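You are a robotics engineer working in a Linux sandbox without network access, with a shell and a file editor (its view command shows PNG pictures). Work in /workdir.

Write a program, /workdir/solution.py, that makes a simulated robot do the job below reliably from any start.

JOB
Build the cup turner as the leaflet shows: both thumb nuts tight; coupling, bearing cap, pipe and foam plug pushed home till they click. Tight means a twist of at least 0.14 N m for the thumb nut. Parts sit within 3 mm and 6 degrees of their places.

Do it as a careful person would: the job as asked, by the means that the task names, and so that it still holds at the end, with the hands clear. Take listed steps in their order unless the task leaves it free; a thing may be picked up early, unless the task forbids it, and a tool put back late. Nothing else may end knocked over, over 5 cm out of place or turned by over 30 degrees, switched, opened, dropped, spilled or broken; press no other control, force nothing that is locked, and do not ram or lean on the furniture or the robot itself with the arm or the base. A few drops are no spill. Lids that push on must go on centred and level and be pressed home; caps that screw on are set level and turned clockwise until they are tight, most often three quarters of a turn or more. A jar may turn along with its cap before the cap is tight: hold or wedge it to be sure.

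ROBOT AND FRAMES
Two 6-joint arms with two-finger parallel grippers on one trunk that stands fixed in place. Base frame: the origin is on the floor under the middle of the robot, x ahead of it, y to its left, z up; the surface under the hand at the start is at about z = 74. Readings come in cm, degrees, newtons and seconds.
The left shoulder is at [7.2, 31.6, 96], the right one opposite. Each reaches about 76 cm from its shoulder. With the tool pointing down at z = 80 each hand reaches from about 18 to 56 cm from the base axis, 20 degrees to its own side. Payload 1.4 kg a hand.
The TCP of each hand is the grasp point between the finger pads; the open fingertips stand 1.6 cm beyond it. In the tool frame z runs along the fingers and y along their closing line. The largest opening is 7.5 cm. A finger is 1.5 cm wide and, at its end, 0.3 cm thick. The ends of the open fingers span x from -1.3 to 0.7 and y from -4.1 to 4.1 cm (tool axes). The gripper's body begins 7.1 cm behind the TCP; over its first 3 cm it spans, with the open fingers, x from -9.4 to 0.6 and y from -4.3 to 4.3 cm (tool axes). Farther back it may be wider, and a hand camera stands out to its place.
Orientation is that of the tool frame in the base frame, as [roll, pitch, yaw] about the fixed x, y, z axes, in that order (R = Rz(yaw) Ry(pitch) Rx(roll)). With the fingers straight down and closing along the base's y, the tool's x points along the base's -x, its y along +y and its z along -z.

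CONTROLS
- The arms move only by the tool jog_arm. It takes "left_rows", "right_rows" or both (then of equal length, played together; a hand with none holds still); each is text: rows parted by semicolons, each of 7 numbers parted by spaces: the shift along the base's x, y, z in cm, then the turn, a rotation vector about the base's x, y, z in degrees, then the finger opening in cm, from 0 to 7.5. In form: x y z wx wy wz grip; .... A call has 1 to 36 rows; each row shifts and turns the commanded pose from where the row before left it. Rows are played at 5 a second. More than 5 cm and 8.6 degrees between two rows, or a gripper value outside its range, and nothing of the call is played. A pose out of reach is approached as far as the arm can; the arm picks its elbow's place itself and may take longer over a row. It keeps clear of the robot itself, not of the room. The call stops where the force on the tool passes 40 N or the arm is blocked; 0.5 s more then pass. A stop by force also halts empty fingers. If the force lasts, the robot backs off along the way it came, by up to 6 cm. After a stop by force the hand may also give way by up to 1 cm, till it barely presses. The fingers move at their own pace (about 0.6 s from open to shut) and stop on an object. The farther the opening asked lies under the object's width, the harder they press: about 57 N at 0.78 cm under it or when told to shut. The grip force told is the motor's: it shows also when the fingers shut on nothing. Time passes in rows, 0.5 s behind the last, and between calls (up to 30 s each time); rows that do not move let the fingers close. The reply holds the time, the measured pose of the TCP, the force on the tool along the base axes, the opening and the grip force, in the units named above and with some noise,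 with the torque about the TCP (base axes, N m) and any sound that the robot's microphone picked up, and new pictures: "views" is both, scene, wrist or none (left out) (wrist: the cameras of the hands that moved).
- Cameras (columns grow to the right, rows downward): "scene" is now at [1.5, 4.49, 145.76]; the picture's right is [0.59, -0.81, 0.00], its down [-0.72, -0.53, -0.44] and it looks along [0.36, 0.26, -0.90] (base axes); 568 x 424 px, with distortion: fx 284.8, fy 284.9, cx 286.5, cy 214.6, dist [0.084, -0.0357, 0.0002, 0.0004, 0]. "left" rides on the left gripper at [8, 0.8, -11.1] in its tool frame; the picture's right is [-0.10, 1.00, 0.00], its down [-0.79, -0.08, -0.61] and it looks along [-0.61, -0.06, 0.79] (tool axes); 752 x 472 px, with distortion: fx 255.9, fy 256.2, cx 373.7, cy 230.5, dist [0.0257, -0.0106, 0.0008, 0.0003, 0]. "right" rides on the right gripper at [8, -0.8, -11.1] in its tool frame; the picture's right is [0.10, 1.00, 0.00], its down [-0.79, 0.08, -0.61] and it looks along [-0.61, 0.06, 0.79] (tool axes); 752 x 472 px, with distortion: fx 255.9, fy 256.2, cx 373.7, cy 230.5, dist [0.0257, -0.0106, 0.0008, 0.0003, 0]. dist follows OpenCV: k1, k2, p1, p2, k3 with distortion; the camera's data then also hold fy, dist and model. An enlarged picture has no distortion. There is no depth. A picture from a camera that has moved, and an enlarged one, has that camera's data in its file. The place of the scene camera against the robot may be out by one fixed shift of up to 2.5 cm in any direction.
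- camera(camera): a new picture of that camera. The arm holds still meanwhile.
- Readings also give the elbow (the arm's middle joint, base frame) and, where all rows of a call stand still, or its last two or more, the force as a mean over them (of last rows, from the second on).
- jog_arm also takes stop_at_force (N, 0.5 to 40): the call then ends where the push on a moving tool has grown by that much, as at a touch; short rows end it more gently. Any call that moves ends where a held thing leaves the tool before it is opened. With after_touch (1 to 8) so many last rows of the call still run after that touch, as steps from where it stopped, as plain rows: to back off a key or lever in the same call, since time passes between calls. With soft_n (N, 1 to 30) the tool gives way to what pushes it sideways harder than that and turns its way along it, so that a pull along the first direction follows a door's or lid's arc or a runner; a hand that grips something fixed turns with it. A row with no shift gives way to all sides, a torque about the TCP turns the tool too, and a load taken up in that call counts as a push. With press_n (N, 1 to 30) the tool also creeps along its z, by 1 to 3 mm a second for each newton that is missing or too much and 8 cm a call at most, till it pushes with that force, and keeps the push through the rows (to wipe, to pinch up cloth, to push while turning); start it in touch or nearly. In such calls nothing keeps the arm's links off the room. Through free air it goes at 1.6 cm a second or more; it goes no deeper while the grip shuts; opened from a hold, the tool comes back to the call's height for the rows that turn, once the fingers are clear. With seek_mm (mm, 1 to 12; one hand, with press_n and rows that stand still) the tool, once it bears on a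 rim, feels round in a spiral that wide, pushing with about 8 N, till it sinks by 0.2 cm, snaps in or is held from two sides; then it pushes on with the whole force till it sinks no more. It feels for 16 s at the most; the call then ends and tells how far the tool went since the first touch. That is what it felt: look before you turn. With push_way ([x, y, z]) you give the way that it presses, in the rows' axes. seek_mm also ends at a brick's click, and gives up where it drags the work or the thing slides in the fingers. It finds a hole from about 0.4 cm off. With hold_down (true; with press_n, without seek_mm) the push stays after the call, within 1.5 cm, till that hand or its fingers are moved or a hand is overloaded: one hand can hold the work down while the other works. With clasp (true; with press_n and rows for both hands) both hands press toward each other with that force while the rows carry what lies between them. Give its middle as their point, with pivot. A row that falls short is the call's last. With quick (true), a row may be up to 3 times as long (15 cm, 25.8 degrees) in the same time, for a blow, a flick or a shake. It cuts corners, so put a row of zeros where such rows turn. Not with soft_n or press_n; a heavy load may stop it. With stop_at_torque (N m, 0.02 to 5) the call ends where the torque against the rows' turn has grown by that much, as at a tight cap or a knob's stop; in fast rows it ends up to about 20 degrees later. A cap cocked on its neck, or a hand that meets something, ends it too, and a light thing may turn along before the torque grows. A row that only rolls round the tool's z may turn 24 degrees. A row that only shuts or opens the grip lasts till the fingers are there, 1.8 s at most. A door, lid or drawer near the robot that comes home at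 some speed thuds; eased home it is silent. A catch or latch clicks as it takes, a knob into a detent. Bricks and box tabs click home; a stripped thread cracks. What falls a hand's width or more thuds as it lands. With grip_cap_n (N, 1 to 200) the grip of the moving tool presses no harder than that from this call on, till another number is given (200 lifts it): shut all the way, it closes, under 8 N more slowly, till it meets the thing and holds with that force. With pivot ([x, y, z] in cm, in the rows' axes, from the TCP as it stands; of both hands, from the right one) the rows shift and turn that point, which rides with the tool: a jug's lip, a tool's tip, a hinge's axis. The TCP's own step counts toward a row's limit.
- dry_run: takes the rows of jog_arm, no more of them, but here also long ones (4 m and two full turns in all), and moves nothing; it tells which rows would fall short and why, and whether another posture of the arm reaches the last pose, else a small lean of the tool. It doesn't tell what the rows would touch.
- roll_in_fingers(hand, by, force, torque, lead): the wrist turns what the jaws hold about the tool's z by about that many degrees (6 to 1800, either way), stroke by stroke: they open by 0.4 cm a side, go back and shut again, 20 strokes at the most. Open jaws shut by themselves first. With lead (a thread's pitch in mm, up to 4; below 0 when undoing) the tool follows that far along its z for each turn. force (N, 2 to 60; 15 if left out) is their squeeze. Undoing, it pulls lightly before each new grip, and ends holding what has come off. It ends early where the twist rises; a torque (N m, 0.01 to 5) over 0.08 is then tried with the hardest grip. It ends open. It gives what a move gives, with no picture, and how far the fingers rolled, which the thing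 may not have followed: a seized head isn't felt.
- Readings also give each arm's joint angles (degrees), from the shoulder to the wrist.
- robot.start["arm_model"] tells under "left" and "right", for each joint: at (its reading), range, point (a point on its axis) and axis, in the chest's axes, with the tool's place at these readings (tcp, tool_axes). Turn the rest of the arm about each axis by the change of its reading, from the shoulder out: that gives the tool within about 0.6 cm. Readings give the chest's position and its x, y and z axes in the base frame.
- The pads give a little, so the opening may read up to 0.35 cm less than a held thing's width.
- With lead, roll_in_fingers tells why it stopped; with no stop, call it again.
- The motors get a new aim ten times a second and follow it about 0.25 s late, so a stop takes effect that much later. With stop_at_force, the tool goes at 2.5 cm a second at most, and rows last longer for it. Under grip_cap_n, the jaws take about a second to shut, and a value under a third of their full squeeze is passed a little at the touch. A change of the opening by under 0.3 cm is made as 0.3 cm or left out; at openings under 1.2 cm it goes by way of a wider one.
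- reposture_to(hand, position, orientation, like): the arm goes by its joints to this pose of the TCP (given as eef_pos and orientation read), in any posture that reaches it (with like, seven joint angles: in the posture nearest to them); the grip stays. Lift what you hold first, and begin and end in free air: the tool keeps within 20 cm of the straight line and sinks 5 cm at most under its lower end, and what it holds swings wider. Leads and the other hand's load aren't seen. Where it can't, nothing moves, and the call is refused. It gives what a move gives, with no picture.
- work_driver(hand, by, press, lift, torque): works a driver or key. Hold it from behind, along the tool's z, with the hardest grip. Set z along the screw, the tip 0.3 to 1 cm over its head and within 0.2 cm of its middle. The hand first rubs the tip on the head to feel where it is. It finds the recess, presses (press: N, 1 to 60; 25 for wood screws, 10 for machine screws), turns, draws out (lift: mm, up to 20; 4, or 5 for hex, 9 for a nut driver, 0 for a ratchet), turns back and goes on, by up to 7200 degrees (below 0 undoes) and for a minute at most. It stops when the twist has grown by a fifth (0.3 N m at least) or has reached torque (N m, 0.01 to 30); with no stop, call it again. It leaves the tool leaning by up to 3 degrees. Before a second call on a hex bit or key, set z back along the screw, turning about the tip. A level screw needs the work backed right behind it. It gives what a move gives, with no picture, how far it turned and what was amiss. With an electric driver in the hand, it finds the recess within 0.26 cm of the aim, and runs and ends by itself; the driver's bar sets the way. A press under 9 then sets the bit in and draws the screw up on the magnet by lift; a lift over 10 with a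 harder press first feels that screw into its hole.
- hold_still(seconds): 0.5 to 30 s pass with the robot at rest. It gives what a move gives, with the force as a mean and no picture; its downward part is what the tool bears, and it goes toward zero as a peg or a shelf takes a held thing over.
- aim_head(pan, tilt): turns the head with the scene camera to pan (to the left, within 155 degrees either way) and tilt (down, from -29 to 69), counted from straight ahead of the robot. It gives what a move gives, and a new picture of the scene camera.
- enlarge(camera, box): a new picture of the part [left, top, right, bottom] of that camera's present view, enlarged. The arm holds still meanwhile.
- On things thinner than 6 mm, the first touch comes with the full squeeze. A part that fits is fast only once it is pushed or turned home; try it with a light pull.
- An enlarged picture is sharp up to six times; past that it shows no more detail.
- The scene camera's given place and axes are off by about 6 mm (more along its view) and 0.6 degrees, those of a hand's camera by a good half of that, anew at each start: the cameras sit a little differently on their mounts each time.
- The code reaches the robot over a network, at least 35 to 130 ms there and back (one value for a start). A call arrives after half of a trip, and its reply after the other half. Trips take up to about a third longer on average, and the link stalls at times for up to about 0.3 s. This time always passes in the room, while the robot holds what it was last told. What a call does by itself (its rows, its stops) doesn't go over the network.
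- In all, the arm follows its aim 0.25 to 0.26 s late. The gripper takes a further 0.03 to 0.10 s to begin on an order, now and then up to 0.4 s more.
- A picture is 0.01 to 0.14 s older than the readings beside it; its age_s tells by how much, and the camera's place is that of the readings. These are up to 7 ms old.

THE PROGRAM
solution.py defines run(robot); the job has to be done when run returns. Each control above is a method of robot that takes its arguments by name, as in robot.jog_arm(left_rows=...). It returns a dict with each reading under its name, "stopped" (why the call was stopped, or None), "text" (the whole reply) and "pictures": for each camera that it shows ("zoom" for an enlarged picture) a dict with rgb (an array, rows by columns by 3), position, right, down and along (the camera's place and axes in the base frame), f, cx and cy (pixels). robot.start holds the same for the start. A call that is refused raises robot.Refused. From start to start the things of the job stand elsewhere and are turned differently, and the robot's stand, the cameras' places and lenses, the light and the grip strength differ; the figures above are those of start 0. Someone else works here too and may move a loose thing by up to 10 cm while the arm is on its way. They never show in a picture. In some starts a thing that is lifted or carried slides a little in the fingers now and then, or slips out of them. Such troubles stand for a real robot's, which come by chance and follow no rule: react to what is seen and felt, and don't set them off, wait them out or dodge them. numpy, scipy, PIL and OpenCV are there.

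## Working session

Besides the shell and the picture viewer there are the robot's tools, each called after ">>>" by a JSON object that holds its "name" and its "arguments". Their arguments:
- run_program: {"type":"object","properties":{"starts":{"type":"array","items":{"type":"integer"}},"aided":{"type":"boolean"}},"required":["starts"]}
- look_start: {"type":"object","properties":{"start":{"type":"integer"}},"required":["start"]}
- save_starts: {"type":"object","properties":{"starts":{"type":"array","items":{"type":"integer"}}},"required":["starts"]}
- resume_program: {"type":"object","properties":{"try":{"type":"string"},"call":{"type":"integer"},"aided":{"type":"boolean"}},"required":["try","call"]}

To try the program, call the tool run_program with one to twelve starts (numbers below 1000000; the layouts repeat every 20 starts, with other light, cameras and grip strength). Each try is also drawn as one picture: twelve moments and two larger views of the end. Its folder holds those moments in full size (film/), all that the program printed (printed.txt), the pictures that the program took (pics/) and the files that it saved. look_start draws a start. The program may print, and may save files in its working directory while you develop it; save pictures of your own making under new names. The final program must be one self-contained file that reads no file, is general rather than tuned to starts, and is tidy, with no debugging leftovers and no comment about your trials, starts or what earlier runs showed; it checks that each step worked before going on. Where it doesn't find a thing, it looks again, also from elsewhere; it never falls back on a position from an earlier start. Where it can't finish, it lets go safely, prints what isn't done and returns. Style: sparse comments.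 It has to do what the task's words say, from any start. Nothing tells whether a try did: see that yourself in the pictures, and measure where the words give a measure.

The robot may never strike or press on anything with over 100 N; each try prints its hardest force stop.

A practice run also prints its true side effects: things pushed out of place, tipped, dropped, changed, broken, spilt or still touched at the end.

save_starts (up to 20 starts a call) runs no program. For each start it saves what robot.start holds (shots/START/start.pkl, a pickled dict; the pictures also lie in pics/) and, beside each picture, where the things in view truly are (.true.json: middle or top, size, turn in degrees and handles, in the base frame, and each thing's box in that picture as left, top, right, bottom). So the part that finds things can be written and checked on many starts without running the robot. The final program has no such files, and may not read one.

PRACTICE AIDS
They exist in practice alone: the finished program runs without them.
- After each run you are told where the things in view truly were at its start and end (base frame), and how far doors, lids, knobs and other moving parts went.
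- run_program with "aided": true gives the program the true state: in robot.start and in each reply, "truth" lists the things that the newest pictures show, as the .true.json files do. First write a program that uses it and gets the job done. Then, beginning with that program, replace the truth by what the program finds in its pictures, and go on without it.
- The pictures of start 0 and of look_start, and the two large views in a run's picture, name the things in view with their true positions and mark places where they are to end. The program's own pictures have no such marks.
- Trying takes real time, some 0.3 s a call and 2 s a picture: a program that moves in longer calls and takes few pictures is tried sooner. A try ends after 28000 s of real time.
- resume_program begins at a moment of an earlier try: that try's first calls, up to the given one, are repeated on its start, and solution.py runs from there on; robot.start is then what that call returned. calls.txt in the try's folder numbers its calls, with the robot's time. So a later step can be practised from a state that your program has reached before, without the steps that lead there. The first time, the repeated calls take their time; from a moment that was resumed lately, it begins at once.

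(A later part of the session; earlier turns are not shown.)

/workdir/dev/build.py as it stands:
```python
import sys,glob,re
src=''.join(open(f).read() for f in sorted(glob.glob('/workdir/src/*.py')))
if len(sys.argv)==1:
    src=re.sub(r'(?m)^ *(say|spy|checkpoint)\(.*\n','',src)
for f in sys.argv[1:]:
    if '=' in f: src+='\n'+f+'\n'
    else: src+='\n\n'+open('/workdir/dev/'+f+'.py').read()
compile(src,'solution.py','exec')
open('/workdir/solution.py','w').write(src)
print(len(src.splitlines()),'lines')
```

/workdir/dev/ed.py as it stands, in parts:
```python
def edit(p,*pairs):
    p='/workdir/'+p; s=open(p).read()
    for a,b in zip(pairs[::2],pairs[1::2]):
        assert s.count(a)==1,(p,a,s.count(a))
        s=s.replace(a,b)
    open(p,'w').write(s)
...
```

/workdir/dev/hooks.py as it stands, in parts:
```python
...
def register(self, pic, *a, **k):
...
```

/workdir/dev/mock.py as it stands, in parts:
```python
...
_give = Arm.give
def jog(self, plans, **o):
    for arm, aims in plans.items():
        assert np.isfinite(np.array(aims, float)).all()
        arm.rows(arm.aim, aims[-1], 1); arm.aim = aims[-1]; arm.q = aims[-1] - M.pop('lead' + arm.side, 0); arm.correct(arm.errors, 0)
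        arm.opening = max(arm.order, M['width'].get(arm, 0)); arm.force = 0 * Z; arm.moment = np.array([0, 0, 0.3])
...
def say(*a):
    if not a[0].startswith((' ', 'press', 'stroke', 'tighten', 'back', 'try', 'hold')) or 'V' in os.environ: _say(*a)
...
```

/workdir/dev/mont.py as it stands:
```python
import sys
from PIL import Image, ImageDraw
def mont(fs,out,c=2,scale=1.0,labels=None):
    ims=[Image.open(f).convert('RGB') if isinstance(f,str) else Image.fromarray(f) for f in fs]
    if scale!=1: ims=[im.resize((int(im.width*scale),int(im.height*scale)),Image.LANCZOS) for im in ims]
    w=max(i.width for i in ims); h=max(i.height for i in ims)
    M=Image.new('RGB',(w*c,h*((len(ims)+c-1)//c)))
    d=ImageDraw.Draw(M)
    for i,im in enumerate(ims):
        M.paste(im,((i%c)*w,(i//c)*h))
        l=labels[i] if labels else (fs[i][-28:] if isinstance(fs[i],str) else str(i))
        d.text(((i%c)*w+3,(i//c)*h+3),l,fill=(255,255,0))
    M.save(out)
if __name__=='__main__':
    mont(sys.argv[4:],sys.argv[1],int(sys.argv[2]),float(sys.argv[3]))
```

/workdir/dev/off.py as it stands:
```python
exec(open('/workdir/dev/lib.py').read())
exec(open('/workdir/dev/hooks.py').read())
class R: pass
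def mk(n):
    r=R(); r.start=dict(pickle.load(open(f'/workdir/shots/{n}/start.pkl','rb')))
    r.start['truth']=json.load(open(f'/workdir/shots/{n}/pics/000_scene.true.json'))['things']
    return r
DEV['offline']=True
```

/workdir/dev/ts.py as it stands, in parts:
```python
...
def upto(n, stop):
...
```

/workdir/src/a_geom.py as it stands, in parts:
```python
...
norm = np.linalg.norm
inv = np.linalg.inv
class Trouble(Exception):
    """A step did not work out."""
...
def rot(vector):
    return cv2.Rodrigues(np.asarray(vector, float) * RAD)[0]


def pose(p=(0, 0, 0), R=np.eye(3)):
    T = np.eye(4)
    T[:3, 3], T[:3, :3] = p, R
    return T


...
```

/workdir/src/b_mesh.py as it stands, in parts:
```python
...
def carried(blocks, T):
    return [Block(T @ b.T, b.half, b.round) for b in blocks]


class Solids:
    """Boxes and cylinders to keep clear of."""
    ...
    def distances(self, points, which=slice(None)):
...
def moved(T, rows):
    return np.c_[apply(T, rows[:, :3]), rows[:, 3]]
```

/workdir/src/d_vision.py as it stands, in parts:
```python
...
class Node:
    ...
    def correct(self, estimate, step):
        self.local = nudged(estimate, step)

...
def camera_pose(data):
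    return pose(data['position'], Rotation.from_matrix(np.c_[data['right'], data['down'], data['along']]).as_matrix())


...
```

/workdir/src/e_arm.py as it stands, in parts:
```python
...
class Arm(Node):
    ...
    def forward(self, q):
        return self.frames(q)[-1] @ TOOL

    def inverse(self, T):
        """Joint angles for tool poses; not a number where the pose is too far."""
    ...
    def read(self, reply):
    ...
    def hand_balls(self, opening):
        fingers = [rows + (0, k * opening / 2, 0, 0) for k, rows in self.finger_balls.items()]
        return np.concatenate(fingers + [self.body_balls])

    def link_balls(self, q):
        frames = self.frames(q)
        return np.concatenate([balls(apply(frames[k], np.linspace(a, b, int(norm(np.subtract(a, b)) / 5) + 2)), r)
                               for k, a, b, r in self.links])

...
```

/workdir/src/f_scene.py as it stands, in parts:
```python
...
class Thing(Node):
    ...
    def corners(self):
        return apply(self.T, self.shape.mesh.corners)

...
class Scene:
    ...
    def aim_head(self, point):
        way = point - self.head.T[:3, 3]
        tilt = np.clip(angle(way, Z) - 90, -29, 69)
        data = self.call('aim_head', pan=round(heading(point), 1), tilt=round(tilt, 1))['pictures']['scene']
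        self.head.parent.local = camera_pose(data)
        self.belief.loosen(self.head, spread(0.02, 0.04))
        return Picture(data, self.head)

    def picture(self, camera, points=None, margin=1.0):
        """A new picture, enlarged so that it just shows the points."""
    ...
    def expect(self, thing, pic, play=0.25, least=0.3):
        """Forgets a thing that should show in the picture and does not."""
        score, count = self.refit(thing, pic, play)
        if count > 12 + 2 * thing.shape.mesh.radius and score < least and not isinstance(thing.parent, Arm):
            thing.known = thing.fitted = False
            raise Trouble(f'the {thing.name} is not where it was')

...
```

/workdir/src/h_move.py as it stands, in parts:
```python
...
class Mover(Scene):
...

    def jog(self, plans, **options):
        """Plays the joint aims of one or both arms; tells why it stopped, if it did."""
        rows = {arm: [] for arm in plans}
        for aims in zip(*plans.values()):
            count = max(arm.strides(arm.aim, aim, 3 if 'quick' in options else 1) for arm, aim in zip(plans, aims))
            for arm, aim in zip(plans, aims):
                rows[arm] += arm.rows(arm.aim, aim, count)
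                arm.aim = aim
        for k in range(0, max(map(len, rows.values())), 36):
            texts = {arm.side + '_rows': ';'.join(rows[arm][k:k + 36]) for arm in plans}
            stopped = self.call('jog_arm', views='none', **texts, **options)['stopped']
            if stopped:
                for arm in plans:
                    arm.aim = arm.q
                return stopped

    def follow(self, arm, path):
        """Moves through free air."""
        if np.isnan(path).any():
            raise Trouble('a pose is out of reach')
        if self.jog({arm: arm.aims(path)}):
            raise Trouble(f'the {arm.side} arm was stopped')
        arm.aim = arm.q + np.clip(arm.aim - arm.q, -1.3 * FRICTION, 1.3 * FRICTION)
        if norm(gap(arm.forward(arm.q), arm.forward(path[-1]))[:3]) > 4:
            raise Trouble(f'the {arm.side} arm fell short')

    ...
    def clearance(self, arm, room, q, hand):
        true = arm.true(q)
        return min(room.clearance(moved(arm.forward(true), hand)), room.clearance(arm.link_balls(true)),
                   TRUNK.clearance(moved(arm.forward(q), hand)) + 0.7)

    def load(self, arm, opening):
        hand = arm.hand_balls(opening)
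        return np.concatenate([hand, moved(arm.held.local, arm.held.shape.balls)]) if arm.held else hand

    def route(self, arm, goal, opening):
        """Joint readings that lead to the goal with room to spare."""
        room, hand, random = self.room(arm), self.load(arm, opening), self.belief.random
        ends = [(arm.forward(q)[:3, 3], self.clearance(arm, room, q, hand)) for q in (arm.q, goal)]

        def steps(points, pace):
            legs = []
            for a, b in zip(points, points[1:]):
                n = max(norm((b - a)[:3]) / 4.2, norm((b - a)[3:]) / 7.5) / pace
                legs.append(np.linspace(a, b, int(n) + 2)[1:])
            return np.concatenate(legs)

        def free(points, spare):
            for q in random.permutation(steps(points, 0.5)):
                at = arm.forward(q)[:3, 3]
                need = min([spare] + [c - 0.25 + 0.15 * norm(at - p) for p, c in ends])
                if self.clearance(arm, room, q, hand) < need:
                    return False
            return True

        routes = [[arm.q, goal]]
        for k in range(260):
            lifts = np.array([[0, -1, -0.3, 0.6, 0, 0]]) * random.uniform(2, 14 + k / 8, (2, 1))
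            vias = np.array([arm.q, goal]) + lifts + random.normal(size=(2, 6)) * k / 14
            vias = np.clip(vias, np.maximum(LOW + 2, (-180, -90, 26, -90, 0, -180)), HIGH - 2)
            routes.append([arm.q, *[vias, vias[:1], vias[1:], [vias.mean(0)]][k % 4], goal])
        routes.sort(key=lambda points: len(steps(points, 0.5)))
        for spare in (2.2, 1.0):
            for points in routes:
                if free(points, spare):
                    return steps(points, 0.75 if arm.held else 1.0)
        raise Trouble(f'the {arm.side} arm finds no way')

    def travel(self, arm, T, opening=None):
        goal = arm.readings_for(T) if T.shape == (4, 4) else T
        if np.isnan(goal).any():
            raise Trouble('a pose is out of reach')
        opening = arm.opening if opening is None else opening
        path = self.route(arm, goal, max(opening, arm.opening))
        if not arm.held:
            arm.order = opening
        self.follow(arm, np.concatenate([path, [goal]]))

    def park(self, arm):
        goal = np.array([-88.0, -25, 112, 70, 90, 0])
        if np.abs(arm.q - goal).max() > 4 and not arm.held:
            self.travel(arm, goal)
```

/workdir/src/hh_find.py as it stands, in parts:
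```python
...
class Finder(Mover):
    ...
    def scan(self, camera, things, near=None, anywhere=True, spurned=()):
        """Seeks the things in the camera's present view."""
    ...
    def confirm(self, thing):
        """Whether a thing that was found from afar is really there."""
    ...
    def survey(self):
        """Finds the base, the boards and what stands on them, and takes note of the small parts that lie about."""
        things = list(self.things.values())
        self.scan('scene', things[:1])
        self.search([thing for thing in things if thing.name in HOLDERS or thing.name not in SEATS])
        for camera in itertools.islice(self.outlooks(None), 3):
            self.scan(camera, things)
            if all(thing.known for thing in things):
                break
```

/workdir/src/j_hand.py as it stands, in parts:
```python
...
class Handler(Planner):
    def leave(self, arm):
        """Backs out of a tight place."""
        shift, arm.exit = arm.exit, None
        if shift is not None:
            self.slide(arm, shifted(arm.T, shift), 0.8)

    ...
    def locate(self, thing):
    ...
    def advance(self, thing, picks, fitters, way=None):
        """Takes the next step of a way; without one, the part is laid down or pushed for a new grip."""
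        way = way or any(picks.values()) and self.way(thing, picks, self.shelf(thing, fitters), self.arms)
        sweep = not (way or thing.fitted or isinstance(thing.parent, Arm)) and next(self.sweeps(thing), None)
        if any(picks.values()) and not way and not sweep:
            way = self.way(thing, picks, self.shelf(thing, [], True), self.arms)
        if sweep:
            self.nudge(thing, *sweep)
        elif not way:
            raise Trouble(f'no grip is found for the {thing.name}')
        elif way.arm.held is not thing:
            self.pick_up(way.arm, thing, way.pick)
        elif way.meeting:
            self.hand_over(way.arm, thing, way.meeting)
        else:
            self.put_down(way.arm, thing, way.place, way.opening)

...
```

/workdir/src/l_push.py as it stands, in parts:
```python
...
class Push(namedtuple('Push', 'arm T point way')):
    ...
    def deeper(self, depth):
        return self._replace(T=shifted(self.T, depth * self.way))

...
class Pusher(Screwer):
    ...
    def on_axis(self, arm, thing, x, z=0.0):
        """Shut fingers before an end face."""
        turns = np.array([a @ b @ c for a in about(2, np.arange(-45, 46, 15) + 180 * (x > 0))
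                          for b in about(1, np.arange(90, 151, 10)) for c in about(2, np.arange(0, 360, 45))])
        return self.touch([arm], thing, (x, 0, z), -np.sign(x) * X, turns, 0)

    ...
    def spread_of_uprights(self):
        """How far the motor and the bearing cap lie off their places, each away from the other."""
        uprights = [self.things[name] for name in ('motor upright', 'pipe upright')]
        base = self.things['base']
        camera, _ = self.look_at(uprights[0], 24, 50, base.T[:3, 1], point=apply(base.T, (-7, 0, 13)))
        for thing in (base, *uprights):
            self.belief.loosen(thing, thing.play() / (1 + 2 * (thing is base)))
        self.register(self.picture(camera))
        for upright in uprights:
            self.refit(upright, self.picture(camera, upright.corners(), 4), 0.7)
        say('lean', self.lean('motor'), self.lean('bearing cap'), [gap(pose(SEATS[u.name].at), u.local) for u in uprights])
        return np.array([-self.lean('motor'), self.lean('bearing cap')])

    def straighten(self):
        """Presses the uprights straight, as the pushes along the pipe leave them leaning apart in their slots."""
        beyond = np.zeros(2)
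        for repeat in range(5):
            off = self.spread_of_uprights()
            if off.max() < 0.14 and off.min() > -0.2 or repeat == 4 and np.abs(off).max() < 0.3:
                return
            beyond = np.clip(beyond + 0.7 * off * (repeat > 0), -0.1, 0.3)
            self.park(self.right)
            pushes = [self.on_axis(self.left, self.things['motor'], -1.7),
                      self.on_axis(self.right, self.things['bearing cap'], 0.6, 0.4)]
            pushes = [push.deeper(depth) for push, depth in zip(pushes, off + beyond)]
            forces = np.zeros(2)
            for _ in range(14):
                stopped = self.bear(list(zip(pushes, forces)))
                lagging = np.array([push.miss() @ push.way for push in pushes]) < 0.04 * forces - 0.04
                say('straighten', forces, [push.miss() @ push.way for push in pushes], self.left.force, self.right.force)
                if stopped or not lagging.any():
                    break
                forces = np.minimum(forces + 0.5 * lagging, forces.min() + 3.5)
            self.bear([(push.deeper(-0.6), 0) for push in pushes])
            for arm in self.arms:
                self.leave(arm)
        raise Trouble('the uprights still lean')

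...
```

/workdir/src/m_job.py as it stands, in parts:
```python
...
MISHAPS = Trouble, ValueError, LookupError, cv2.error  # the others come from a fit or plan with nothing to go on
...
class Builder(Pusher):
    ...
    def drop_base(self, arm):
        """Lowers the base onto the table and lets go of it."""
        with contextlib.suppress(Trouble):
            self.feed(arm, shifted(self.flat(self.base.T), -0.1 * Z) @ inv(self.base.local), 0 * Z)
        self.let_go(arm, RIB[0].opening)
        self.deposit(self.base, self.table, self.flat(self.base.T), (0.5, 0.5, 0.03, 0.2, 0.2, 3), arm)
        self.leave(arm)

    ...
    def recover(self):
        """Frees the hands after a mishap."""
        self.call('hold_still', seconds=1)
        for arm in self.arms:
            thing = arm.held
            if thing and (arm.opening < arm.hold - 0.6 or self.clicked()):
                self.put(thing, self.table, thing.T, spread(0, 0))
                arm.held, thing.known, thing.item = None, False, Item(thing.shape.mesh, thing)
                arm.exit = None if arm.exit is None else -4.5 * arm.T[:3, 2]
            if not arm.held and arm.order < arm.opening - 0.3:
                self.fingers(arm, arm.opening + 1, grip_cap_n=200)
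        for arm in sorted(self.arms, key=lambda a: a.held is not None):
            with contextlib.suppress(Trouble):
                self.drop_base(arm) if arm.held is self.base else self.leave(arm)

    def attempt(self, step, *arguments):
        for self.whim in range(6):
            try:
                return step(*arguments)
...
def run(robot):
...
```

View /tmp/m.png

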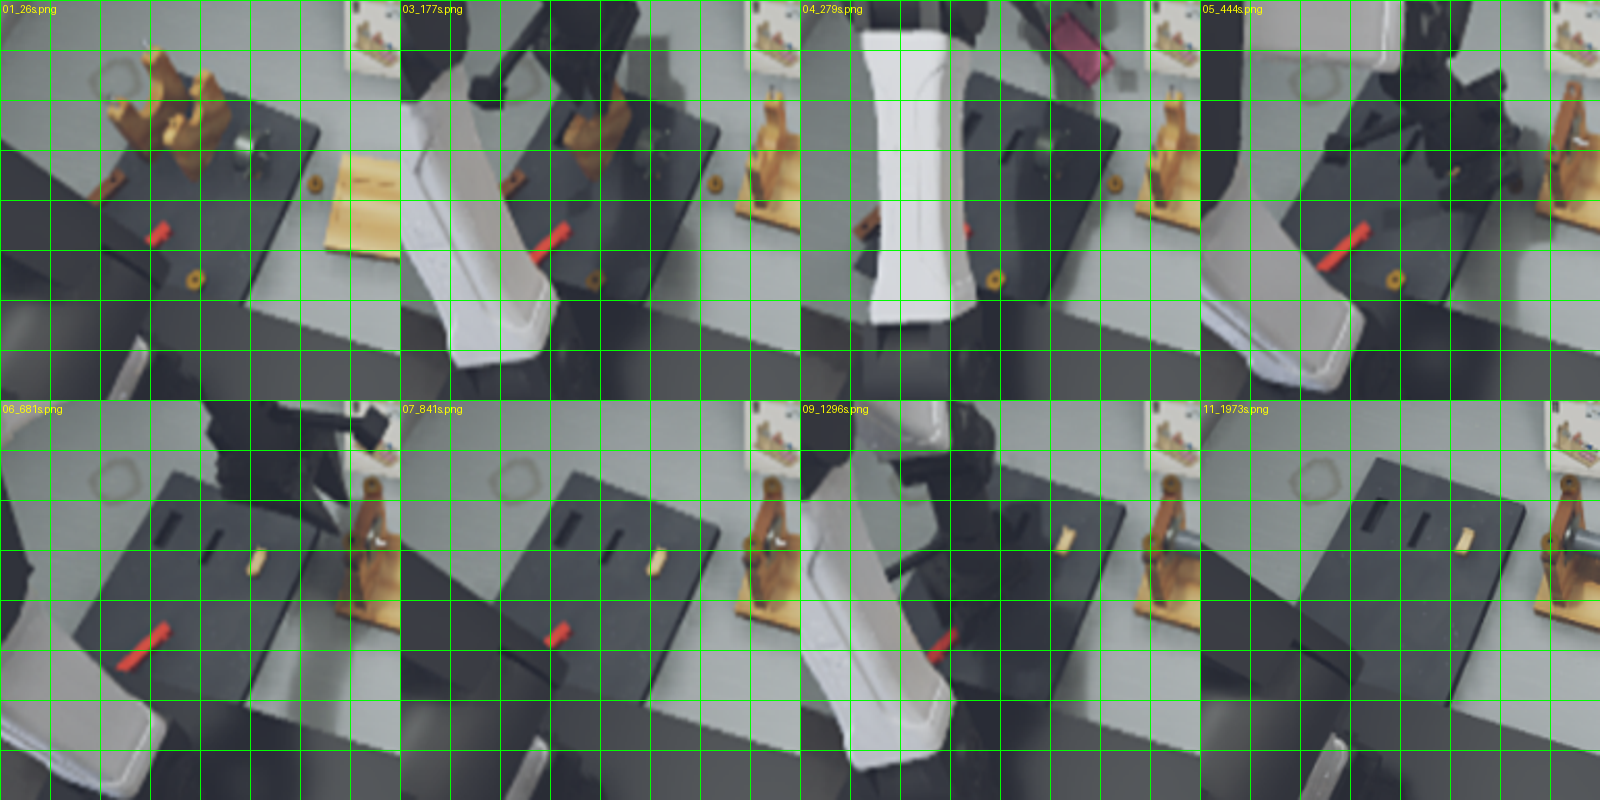

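```bash
cd /workdir && awk '$2>835 && $2<1060 {printf "%s:%s:%s ", $1,int($2),substr($4,1,1)}' runs/062_start101/calls.txt; echo; python - <<'E'
import glob, json
d='runs/062_start101/'
calls=[l.split() for l in open(d+'calls.txt')]
pc=[c for c in calls if c[3] in('camera','enlarge','aim_head')]
fs=sorted(f for f in glob.glob(d+'pics/*.png') if '/000_' not in f)
sel=[(c[0],c[1],f) for c,f in zip(pc,fs) if 835<float(c[1])<1060 and 'zoom' not in f]
print(len(pc),len(fs),[(a,b,f[-13:]) for a,b,f in sel])
import subprocess
subprocess.run(['python','dev/mont.py','/tmp/m.png','4','0.52']+[f for _,_,f in sel][:12])
E
```

```text
365:841:j 366:841:c 367:851:j 368:851:e 369:857:j 370:860:j 371:862:j 372:865:j 373:866:j 374:868:j 375:870:j 376:879:j 377:879:c 378:892:j 379:894:j 380:894:c 381:903:j 382:903:c 383:904:e 384:907:j 385:910:j 386:913:j 387:915:j 388:919:j 389:927:j 390:931:j 391:931:c 392:937:j 393:939:j 394:940:j 395:942:j 396:944:j 397:946:j 398:948:j 399:950:j 400:952:j 401:954:j 402:956:j 403:957:j 404:957:e 405:967:j 406:968:j 407:970:j 408:970:c 409:977:h 410:985:j 411:988:j 412:994:j 413:994:c 414:997:j 415:997:e 416:1004:j 417:1007:j 418:1009:j 419:1012:j 420:1015:j 421:1020:j 422:1021:j 423:1027:j 424:1028:j 425:1029:j 426:1031:j 427:1039:j 428:1045:j 429:1045:c 430:1049:j 431:1049:e 432:1051:j 433:1054:j 434:1057:j 435:1059:j 
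169 169 [('366', '841.6', '413_right.png'), ('377', '879.5', '424_right.png'), ('380', '894.3', '/428_left.png'), ('382', '903.5', '430_right.png'), ('391', '931.4', '/439_left.png'), ('408', '970.5', '457_right.png'), ('413', '994.6', '/463_left.png'), ('429', '1045.9', '479_right.png')]
```

View /tmp/m.png

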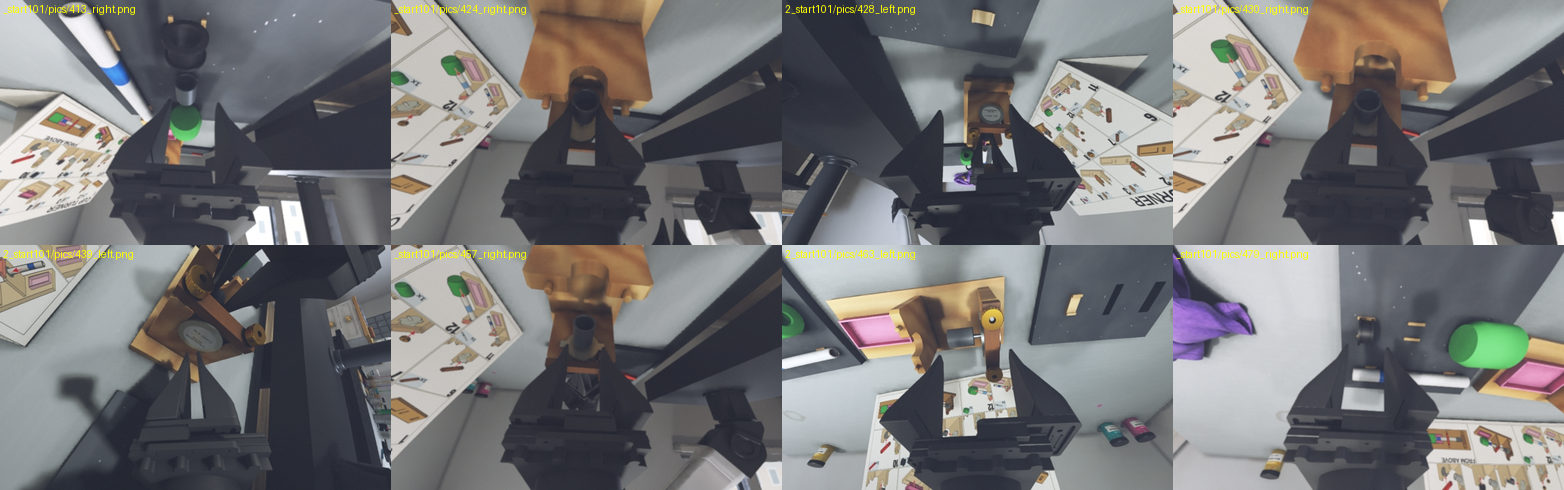

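```bash
cd /workdir && cat > /tmp/r.py <<'E'
exec(open('/workdir/dev/ts.py').read())
import json
s = upto(1, 'coupling')
s.base.local = inv(s.table.T) @ pose((38.1, 8.7, 74), rot(-90 * Z))
a = s.left
Q = lambda n: a.inverse(camera_pose(json.load(open(f'/workdir/runs/062_start101/pics/{n}_left.json'))) @ inv(a.camera.local))
q0, q1 = Q(428), Q(439)
print('q0', q0.round(1), a.forward(q0)[:3, 3].round(1)); print('q1', q1.round(1), a.forward(q1)[:3, 3].round(1))
B = s.things['first board']; bd = Solids(carried(B.shape.blocks, B.T))
def low(q):
    h = a.hand_balls(1); r = moved(a.forward(q), h); d = bd.distances(r[:, :3]).min(0) - r[:, 3]; k = d.argmin()
    L = a.link_balls(q); dl = bd.distances(L[:, :3]).min(0) - L[:, 3]
    return round(d[k], 2), h[k].round(1), round(dl.min(), 2)
print(low(q1))
class Stop(Exception): pass
def follow(self, arm, path):
    print(len(path), 'goal', arm.forward(path[-1])[:3, 3].round(1), path[-1].round(0), [(low(q)[0], low(q)[2]) for q in path[-14:]], low(path[-1]))
    raise Stop
Mover.follow = follow
for k in range(3):
    a.q = q0; a.aim = q0; a.opening = 7.5; a.correct(a.errors, 0)
    try: s.on_axis(a, s.things['motor'], -1.7)
    except Stop: pass
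E
export OMP_NUM_THREADS=1 OPENBLAS_NUM_THREADS=1; python /tmp/r.py 2>&1 | tail -12 | sed 's/np.float64//g'
```

```text
q0 [ -4.6   0.3 113.6  63.4  72.8 -84.2] [33.6 31.5 93.4]
q1 [-23.2  42.2 114.1  57.6  34.5  94.1] [38.1 26.1 84.4]
((2.31), array([-9.2, -4.4, -6.6,  0.8]), (5.73))
[0 0s] touch left 3.95 [ 0.22 -0.84 -0.5 ] [ 0.13 -0.48  0.87]
24 goal [37.7 25.8 83.8] [-23.  38. 123.  33.  31.  74.] [((14.15), (22.99)), ((13.71), (22.67)), ((13.25), (21.26)), ((12.36), (19.76)), ((10.84), (18.26)), ((9.41), (16.77)), ((8.07), (15.27)), ((6.85), (13.79)), ((5.74), (12.31)), ((4.75), (10.85)), ((3.85), (9.41)), ((2.99), (7.98)), ((2.16), (6.58)), ((2.16), (6.58))] ((2.16), array([-9.2, -2.8, -5. ,  0.3]), (6.58))
[0 0s] touch left 3.95 [ 0.22 -0.84 -0.5 ] [ 0.13 -0.48  0.87]
24 goal [37.7 25.8 83.8] [-23.  38. 123.  33.  31.  74.] [((15.91), (23.15)), ((15.3), (23.03)), ((14.72), (22.9)), ((14.05), (21.53)), ((12.32), (19.89)), ((10.67), (18.18)), ((9.12), (16.48)), ((7.69), (14.79)), ((6.39), (13.11)), ((5.22), (11.44)), ((4.16), (9.79)), ((3.13), (8.17)), ((2.16), (6.58)), ((2.16), (6.58))] ((2.16), array([-9.2, -2.8, -5. ,  0.3]), (6.58))
[0 0s] touch left 3.95 [ 0.22 -0.84 -0.5 ] [ 0.13 -0.48  0.87]
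24 goal [37.7 25.8 83.8] [-23.  38. 123.  33.  31.  74.] [((15.34), (23.13)), ((14.79), (23.01)), ((14.26), (22.52)), ((13.51), (20.96)), ((11.86), (19.33)), ((10.29), (17.71)), ((8.81), (16.08)), ((7.46), (14.47)), ((6.22), (12.85)), ((5.11), (11.26)), ((4.08), (9.68)), ((3.1), (8.11)), ((2.16), (6.58)), ((2.16), (6.58))] ((2.16), array([-9.2, -2.8, -5. ,  0.3]), (6.58))
```

```bash
cd /workdir && cat > solution.py <<'E'
def run(robot):
    r = robot.aim_head(pan=40, tilt=60)
    print([(t['name'], t['centre'], t['yaw']) for t in r.get('truth', []) if 'board' in t['name']], r['left_eef_pos'], r['left_joint angles'], r['left_ft_force'])
E
```

```text
(no output)
```

>>> {"name": "resume_program", "arguments": {"try": "062_start101", "call": 391, "aided": true}}

```text
start 101: the program ran to its end; ended at 933 s after 1 calls; force stops 0; side effects: ct coupling is still touched; picture: runs/065_start101/film.png
truly, at the start (base frame, cm): turner base middle [35.1, 9.2, 75.0], turned 97.0 degrees; motor upright middle [36.1, 50.1, 81.0], turned -95.0 degrees; pipe upright middle [35.5, 43.1, 80.0], turned -95.0 degrees; drip tray middle [24.1, -20.1, 76.7], turned 77.0 degrees; geared motor middle [34.8, 35.0, 79.0], turned 88.0 degrees; clamp bar middle [24.3, 54.6, 76.4], turned -114.0 degrees; bearing bush middle [35.0, -30.5, 77.6], turned -128.0 degrees; thumb nut middle [19.4, 37.3, 76.4], turned -43.0 degrees; thumb nut middle [34.9, 27.5, 74.6], turned 82.0 degrees; shaft coupling middle [34.3, -23.5, 77.1], turned 96.0 degrees; bearing cap middle [20.8, 45.5, 76.4], turned 82.0 degrees; banded pipe middle [42.2, -21.2, 76.8], turned -128.0 degrees; green foam plug middle [33.6, -15.3, 78.6], turned -85.0 degrees; motor parts board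 middle [29.4, 42.6, 75.4], turned -95.0 degrees; pipe parts board middle [32.7, -22.1, 75.0], turned -85.0 degrees; purple t-shirt middle [35.1, -59.0, 76.8], its own corners (two of the hem, then the upper outer ends) [[33.3, -65.3, 74.2], [42.0, -62.4, 74.2], [44.7, -59.4, 74.1], [26.9, -63.4, 74.1]], the middle of its top edge [37.2, -49.0, 74.2], 20% lying open
truly, at the end (base frame, cm): turner base middle [38.0, 8.6, 75.0], turned -90.0 degrees; motor upright middle [38.0, 20.5, 81.4], turned -90.0 degrees; pipe upright middle [38.0, 9.1, 80.3], turned -90.0 degrees; drip tray middle [38.0, 0.0, 76.6], turned 90.0 degrees; geared motor middle [38.0, 19.8, 83.7], turned -90.0 degrees; clamp bar middle [38.0, 20.9, 86.6], turned -91.0 degrees; thumb nut middle [34.3, 21.0, 87.9], turned -42.0 degrees; thumb nut middle [41.7, 21.0, 87.9], turned 119.0 degrees; shaft coupling middle [38.0, 16.3, 83.8], turned -12.0 degrees; bearing cap middle [20.8, 45.5, 76.4], turned 86.0 degrees; banded pipe middle [42.2, -21.2, 76.8], turned -174.0 degrees; green foam plug middle [33.6, -15.3, 78.7], turned 6.0 degrees; motor parts board middle [29.4, 42.6, 75.4], turned -95.0 degrees; cup turner leaflet middle [64.2, 9.1, 87.3], turned -83.0 degrees; pipe parts board middle [32.7, -22.1, 75.0], turned -85.0 degrees
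[('motor parts board', [29.4, 42.6, 75.4], -95.0), ('pipe parts board', [32.7, -22.1, 75.0], -85.0)] [38.02, 26.09, 84.36] [-23.2, 42.3, 0.0, 114.2, 57.7, 34.5, 94.1] [0.2, -0.3, 0.8]
```

```bash
cd /workdir && cat > /tmp/e.py <<'E'
exec(open('/workdir/dev/ed.py').read())
edit('src/h_move.py', '''    def jog(self, plans, **options):
        """Plays the joint aims of one or both arms; tells why it stopped, if it did."""
        rows = {arm: [] for arm in plans}
        for aims in zip(*plans.values()):
''', '''    def jog(self, plans, midway=None, **options):
        """Plays the joint aims of one or both arms, with a new opening from midway on; tells why it stopped, if so."""
        rows = {arm: [] for arm in plans}
        for k, aims in enumerate(zip(*plans.values())):
''', '''            for arm, aim in zip(plans, aims):
                rows[arm] += arm.rows(arm.aim, aim, count)
''', '''            for arm, aim in zip(plans, aims):
                if midway is not None and k == len(plans[arm]) // 2:
                    arm.order = midway
                    rows[arm] += arm.rows(arm.aim, arm.aim, 1)
                rows[arm] += arm.rows(arm.aim, aim, count)
''', '''    def follow(self, arm, path):''', '''    def follow(self, arm, path, midway=None):''',
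'''        if self.jog({arm: arm.aims(path)}):''', '''        if self.jog({arm: arm.aims(path)}, midway):''',
'''        """Joint readings that lead to the goal with room to spare."""
        room, hand, random = self.room(arm), self.load(arm, opening), self.belief.random
        ends = [(arm.forward(q)[:3, 3], self.clearance(arm, room, q, hand)) for q in (arm.q, goal)]
''', '''        """Joint readings that lead to the goal with room to spare, also for the fingers to take that opening midway."""
        room, random = self.room(arm), self.belief.random
        hands = [self.load(arm, width) for width in np.linspace(arm.opening, opening, 4)]
        ends = [(arm.forward(q)[:3, 3], self.clearance(arm, room, q, hands[k])) for k, q in ((0, arm.q), (-1, goal))]
''', '''        def free(points, spare):
            for q in random.permutation(steps(points, 0.5)):
                at = arm.forward(q)[:3, 3]
                need = min([spare] + [c - 0.25 + 0.15 * norm(at - p) for p, c in ends])
                if self.clearance(arm, room, q, hand) < need:
                    return False
''', '''        def free(points, spare, flare):
            path = steps(points, 0.5)
            for k in random.permutation(len(path)):
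                at, past = arm.forward(path[k])[:3, 3], k - len(path) / 2
                need = min([spare] + [c - 0.25 + flare * norm(at - p) for p, c in ends])
                hand = hands[0] if past < -5 or arm.held else hands[-1] if past > 2 else np.concatenate(hands)
                if self.clearance(arm, room, path[k], hand) < need:
                    return False
''', '''        for spare in (2.2, 1.0):
            for points in routes:
                if free(points, spare):
                    return steps(points, 0.75 if arm.held else 1.0)
''', '''        for count, spare, flare in ((100, 2.6, 0.3), (None, 2.2, 0.15), (None, 1.0, 0.15)):
            for points in routes[:count]:
                if free(points, spare, flare):
                    say('   route', arm.side, spare, [r is points for r in routes].index(True), [c for _, c in ends])
                    return steps(points, 0.75 if arm.held else 1.0)
''', '''        opening = arm.opening if opening is None else opening
        path = self.route(arm, goal, max(opening, arm.opening))
        if not arm.held:
            arm.order = opening
        self.follow(arm, np.concatenate([path, [goal]]))
''', '''        path = self.route(arm, goal, arm.opening if opening is None else opening)
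        self.follow(arm, np.concatenate([path, [goal]]), opening)
''')
edit('src/l_push.py', '''        self.register(self.picture(camera))
        for upright in uprights:''', '''        self.expect(base, self.picture(camera))
        for upright in uprights:''', '''        beyond = np.zeros(2)
        for repeat in range(5):
            off = self.spread_of_uprights()
            if off.max() < 0.14 and off.min() > -0.2 or repeat == 4 and np.abs(off).max() < 0.3:
                return
            beyond = np.clip(beyond + 0.7 * off * (repeat > 0), -0.1, 0.3)
            self.park(self.right)
            pushes = [self.on_axis(self.left, self.things['motor'], -1.7),
                      self.on_axis(self.right, self.things['bearing cap'], 0.6, 0.4)]
            pushes = [push.deeper(depth) for push, depth in zip(pushes, off + beyond)]
            forces = np.zeros(2)
''', '''        self.locate(self.things['base'])
        beyond = np.array([-0.04, 0])
        for repeat in range(5):
            off = self.spread_of_uprights()
            if np.abs(off).max() < (0.14 if repeat < 4 else 0.25):
                return
            beyond = np.clip(beyond + 0.7 * off * (repeat > 0), -0.1, 0.3)
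            if off[0] < -0.14:
                self.park(self.left)
                pushes = [self.on_axis(self.right, self.things['clamp bar'], 0.9).deeper(-off[0])]
            else:
                self.park(self.right)
                pushes = [self.on_axis(self.left, self.things['motor'], -1.7).deeper(off[0] + beyond[0]),
                          self.on_axis(self.right, self.things['bearing cap'], 0.6, 0.4).deeper(off[1] + beyond[1])]
            forces = np.zeros(len(pushes))
''')
edit('src/m_job.py', '''                self.drop_base(arm) if arm.held is self.base else self.leave(arm)
''', '''                self.drop_base(arm) if arm.held is self.base else self.leave(arm)
        if self.base.known:
            with contextlib.suppress(*MISHAPS):
                self.expect(self.base, self.picture('scene', self.base.corners(), 3), 0.05)
''')
edit('src/j_hand.py', '''        elif not way:
            raise Trouble(f'no grip is found for the {thing.name}')
''', '''        elif not way:
            thing.known = thing.fitted or isinstance(thing.parent, Arm)
            raise Trouble(f'no grip is found for the {thing.name}')
''')
edit('src/hh_find.py', '''            self.scan(camera, things)
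            if all(thing.known for thing in things):
''', '''            self.scan(camera, things)
            if all([self.confirm(thing) if thing.parent is things[0] else thing.known for thing in things]):
''')
E
python /tmp/e.py; grep -n "travel(" src/*.py; sed -i 's/^def jog(self, plans, \*\*o):/def jog(self, plans, midway=None, **o):/; s/^        assert np.isfinite(np.array(aims, float)).all()/        assert np.isfinite(np.array(aims, float)).all(); arm.order = arm.order if midway is None else midway/' dev/mock.py; cat dev/hooks.py | head -120
```

```text
src/h_move.py:134:    def travel(self, arm, T, opening=None):
src/h_move.py:144:            self.travel(arm, goal)
src/hh_find.py:240:                self.travel(arm, q, WIDEST)
src/j_hand.py:192:        self.travel(arm, thing.T @ grip.T @ BACK_OFF, grip.opening)
src/j_hand.py:304:        self.travel(giver, found.T @ found.given.T)
src/j_hand.py:319:        self.travel(arm, above(4))
src/j_hand.py:336:        self.travel(arm, shifted(T, 4 * Z), opening)
src/j_hand.py:408:                self.travel(way.arm, self.offered(thing, twin, SEATS[thing.name].gates[0] + 2))
src/k_nut.py:32:        self.travel(arm, self.over_nut(nut, first) @ BACK_OFF, 4.2)
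src/l_push.py:44:        self.travel(arm, shifted(node.T @ local, -2.5 * ahead), max(opening, 1))
src/l_push.py:144:        self.travel(arm, at(7, 0.6), WIDEST)
# ---- development hooks
import pickle, time, os, traceback
from PIL import Image
np.set_printoptions(precision=2, suppress=True, linewidth=170)
DEV = dict(n=0, calls=0, t=0.0, save=True, log=[], t0=time.time(), views=[], shots=0)

def fmt(v):
    if isinstance(v, (float, np.floating)): return f'{v:.2f}'
    if isinstance(v, (tuple, list)): return '(' + ' '.join(map(fmt, v)) + ')'
    return str(v)
def say(*a):
    line = f"[{DEV['calls']} {DEV['t']:.0f}s] " + ' '.join(map(fmt, a))
    if a[0] == 'TROUBLE': DEV.setdefault('troubles', []).append(f"{DEV['calls']}:{a[1]}")
    if DEV.get('offline'): return print(line)
    with open('log.txt', 'a') as f: f.write(line + '\n')

def overlay(pic, tracks):
    im = pic.rgb.copy()
    for t in tracks:
        w = t.match(1.1)[1] if hasattr(t, 'offsets') else np.ones(len(t.pixels))
        for p, n, a in zip(t.pixels, t.normal, w):
            d = np.array([-n[1], n[0]])
            cv2.line(im, tuple(((p - d) * 16).astype(int).tolist()), tuple(((p + d) * 16).astype(int).tolist()),
                     (0, 255, 0) if a > 0.35 else (255, 0, 255), 1, cv2.LINE_AA, 4)
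    return im

SHORT = {'motor upright': 'MU', 'pipe upright': 'PU', 'first board': 'B1', 'second board': 'B2', 'drip tray': 'tray', 'clamp bar': 'bar', 'first nut': 'n1', 'second nut': 'n2', 'bearing cap': 'cap', 'foam plug': 'foam', 'coupling': 'coup', 'left': 'L', 'right': 'R'}
def nm(n):
    k = getattr(n, 'name', getattr(n, 'side', 'table'))
    return SHORT.get(k, k)

_register = Scene.register
def register(self, pic, *a, **k):
    t = time.time()
    before = {n: inv(pic.node.T) @ n.T for n in self.known()}
    scores = _register(self, pic, *a, **k)
    DEV['n'] += 1
    cam = [k for k, v in self.cameras.items() if v is pic.node][0]
    txt = ' '.join(f"{nm(n)}:{s[0]:.2f}/{s[1]}" + (f"({norm((inv(pic.node.T) @ n.T - before[n])[:3, 3]):.2f})" if n in before else '') for n, s in scores.items())
    say(f"  pic{DEV['n']} {cam} x{pic.f[0] / self.lenses[cam].f[0]:.1f} {time.time() - t:.1f}s", txt)
    DEV['views'].append(dict(n=DEV['n'], shot=getattr(pic, 'shot', None), cam=cam, T=pic.node.T, things={t.name: t.T for t in self.known()}, offsets={t.name: t.item.offset for t in self.known()}, q=[a.true(a.q) for a in self.arms], opening=[a.opening for a in self.arms], scores={nm(n): v for n, v in scores.items()}))
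    if DEV['save']:
        others = self.items()
        tr = [t for t in (Track(pic, i, others) for i in others if i.node in scores and i.mesh is not getattr(i.node, 'body', 0)) if t.count]
        for t in tr: t.scan(3)
        Image.fromarray(overlay(pic, tr)).save(f"v{DEV['n']:03d}.jpg", quality=88)
    return scores
Scene.register = register

_pinit = Picture.__init__
def pinit(self, *a):
    _pinit(self, *a); self.shot = DEV['shots']
Picture.__init__ = pinit

_call = Scene.call
def call(self, name, **k):
    if len(DEV.get('troubles', [])) > globals().get('MAXT', 3) or DEV['t'] > globals().get('MAXS', 2500): raise RuntimeError('dev stop')
    r = _call(self, name, **k)
    DEV['calls'] += 1
    DEV['shots'] += name in ('camera', 'enlarge', 'aim_head')
    DEV['t'] = r.get('t', DEV['t'])
    DEV['last'] = r if 't' in r else DEV.get('last')
    DEV['log'].append((name, k, {a: b for a, b in r.items() if a not in ('pictures', 'truth')}))
    extra = [l for l in r.get('text', '').split('\n') if l and not l.startswith(('left_', 'right_', 't:', 'chest', 'head pan', 'truth', 'left joints', 'right joints'))]
    if name not in ('camera', 'enlarge', 'aim_head') and ([l for l in extra if not l.startswith('stops so far')]): say('   ', name, ' | '.join(l for l in extra if not l.startswith('stops so far'))[:400])
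    return r
Scene.call = call

def from_truth(s):
    tr = {}
    for t in s.robot.start['truth']: tr.setdefault(t['name'], []).append(t)
    def put(name, T, sg=(0.2, 0.2, 0.03, 0.2, 0.2, 1.5)): s.put(s.things[name], s.table, T, np.array(sg))
    def at(n, z=None, k=0):
        t = tr[n][k]
        return pose((*t['centre'][:2], t['centre'][2] if z is None else z), rot(t['yaw'] * Z))
    put('base', at('turner base', 74))
    M, P = at('motor parts board', 74), at('pipe parts board', 74)
    put('first board', M); put('second board', P)
    for n, B, p in (('motor upright', M, (-8, 6, 1.8)), ('pipe upright', M, (-1, 6, 1.8)), ('motor', M, (6.33, 6, 5.0)),
                    ('coupling', P, (1.5, 1.5, 3.15)), ('bush', P, (8.5, 1.5, 3.6)), ('foam plug', P, (-6.7, 1.5, 4.7)), ('pipe', P, (0, 9.5, 2.87))):
        put(n, B @ pose(p), (0.25, 0.25, 0.04, 1, 1, 1.5))
    for n, m, k in (('drip tray', 'drip tray', 0), ('clamp bar', 'clamp bar', 0), ('first nut', 'thumb nut', 0), ('second nut', 'thumb nut', 1)):
        if m in tr and len(tr[m]) > k: put(n, at(m, k=k), (0.2, 0.2, 0.05, 0.5, 0.5, 1.5))

def tool(p, yaw=0, lean=0, side=0):
    return pose(p, rot(yaw * Z) @ rot(side * X) @ rot((180 - lean) * Y))

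def key(s, n):
    if n is None: return None
    if isinstance(n, Thing): return n.name
    for k, v in (('left', s.left), ('right', s.right), ('table', s.table), ('head', s.head), ('trunk', s.head.parent.parent), ('lcam', s.left.camera), ('rcam', s.right.camera)):
        if v is n: return k
def unkey(s, k):
    return s.things.get(k) or {None: None, 'left': s.left, 'right': s.right, 'table': s.table, 'head': s.head, 'trunk': s.head.parent.parent, 'lcam': s.left.camera, 'rcam': s.right.camera}[k]
def simple(o): return {k: v for k, v in vars(o).items() if isinstance(v, (bool, int, float, str, np.ndarray, np.floating)) or v is None}
def checkpoint(s, label):
    D = dict(start=DEV['start'], P=s.belief.P, mount=s.head.parent.local, calls=DEV['calls'], n=DEV['n'], scene=simple(s),
             nodes=[(key(s, n), key(s, n.parent) if isinstance(n, Thing) else None, simple(n)) for n in s.belief.nodes],
             held=[key(s, a.held) for a in s.arms], done=getattr(s, 'done', []), kits={k: (KITS.index(t.kit[0]), t.kit[1]) for k, t in s.things.items() if t.kit}, offsets={k: t.item.offset for k, t in s.things.items()})
    if not os.path.exists('start.pkl'): pickle.dump(dict(D['start']), open('start.pkl', 'wb'))
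    del D['start']
    pickle.dump(D, open(f'ck_{DEV["calls"]}.pkl', 'wb')); say('CHECKPOINT', label)
def begin(robot, cls):
    if 'RESUME' not in globals():
        DEV['start'] = robot.start
        return cls(robot)
    return restore(robot, cls, *RESUME)
def restore(robot, cls, run, call):
    D = pickle.load(open(f'/workdir/runs/{run}/ck_{call}.pkl', 'rb')); D['start'] = pickle.load(open(f'/workdir/runs/{run}/start.pkl', 'rb'))
    class R: start = D['start']; Refused = KeyError
    s = cls(R); s.robot = robot; DEV.update(start=D['start'], calls=D['calls'], n=D['n'])
    s.belief.P, s.head.parent.local, s.belief.nodes = D['P'], D['mount'], []
    vars(s).update(D['scene'])
    for k, p, v in D['nodes']:
        n = unkey(s, k); vars(n).update(v); s.belief.nodes.append(n)
        if p: n.parent = unkey(s, p)
    for k, o in D.get('offsets', {}).items(): s.things[k].item = Item(s.things[k].shape.mesh, s.things[k], o)
    s.done = list(D.get('done', []))
    for k, (i, flip) in D.get('kits', {}).items(): s.things[k].kit = KITS[i], flip
    for a, k in zip(s.arms, D['held']):
```

```bash
cd /workdir && export OMP_NUM_THREADS=1 OPENBLAS_NUM_THREADS=1 && python dev/build.py && python dev/lint.py; wc -l solution.py; wc -l src/*; ls dev
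```

```text
2832 lines
unused consts []
undefined set()
unused attrs set()
long []
2832 solution.py
   103 src/a_geom.py
   164 src/b_mesh.py
   197 src/c_parts.py
   324 src/d_vision.py
   199 src/e_arm.py
   226 src/f_scene.py
   144 src/h_move.py
   337 src/hh_find.py
   120 src/i_plan.py
   500 src/j_hand.py
   106 src/k_nut.py
   233 src/l_push.py
   215 src/m_job.py
  2868 total
blk.py
blk2.py
blk3.py
blk4.py
blk5.py
blk6.py
blk7.py
blk8.py
blk9.py
build.py
col.py
d0.py
d1.py
d2.py
d3.py
dims0.py
draw.py
dry.py
e1.py
e2.py
e3.py
e4.py
e5.py
e6.py
e7.py
ed.py
fr.py
fr2.py
fr3.py
h1.py
h2.py
holds.py
hooks.py
lg.sh
lib.py
lint.py
mock.py
mont.py
off.py
old_geom.py
old_mesh.py
old_vision.py
p1.py
p2.py
p3.py
p4.py
plot.py
rd.py
rect.py
replay.py
rp.py
sec.sh
sp.py
sv.py
t1.py
t2.py
t3.py
t4.py
t5.py
t6.py
t7.py
t8.py
t9.py
tries.py
ts.py
vb.py
x_common.py
```

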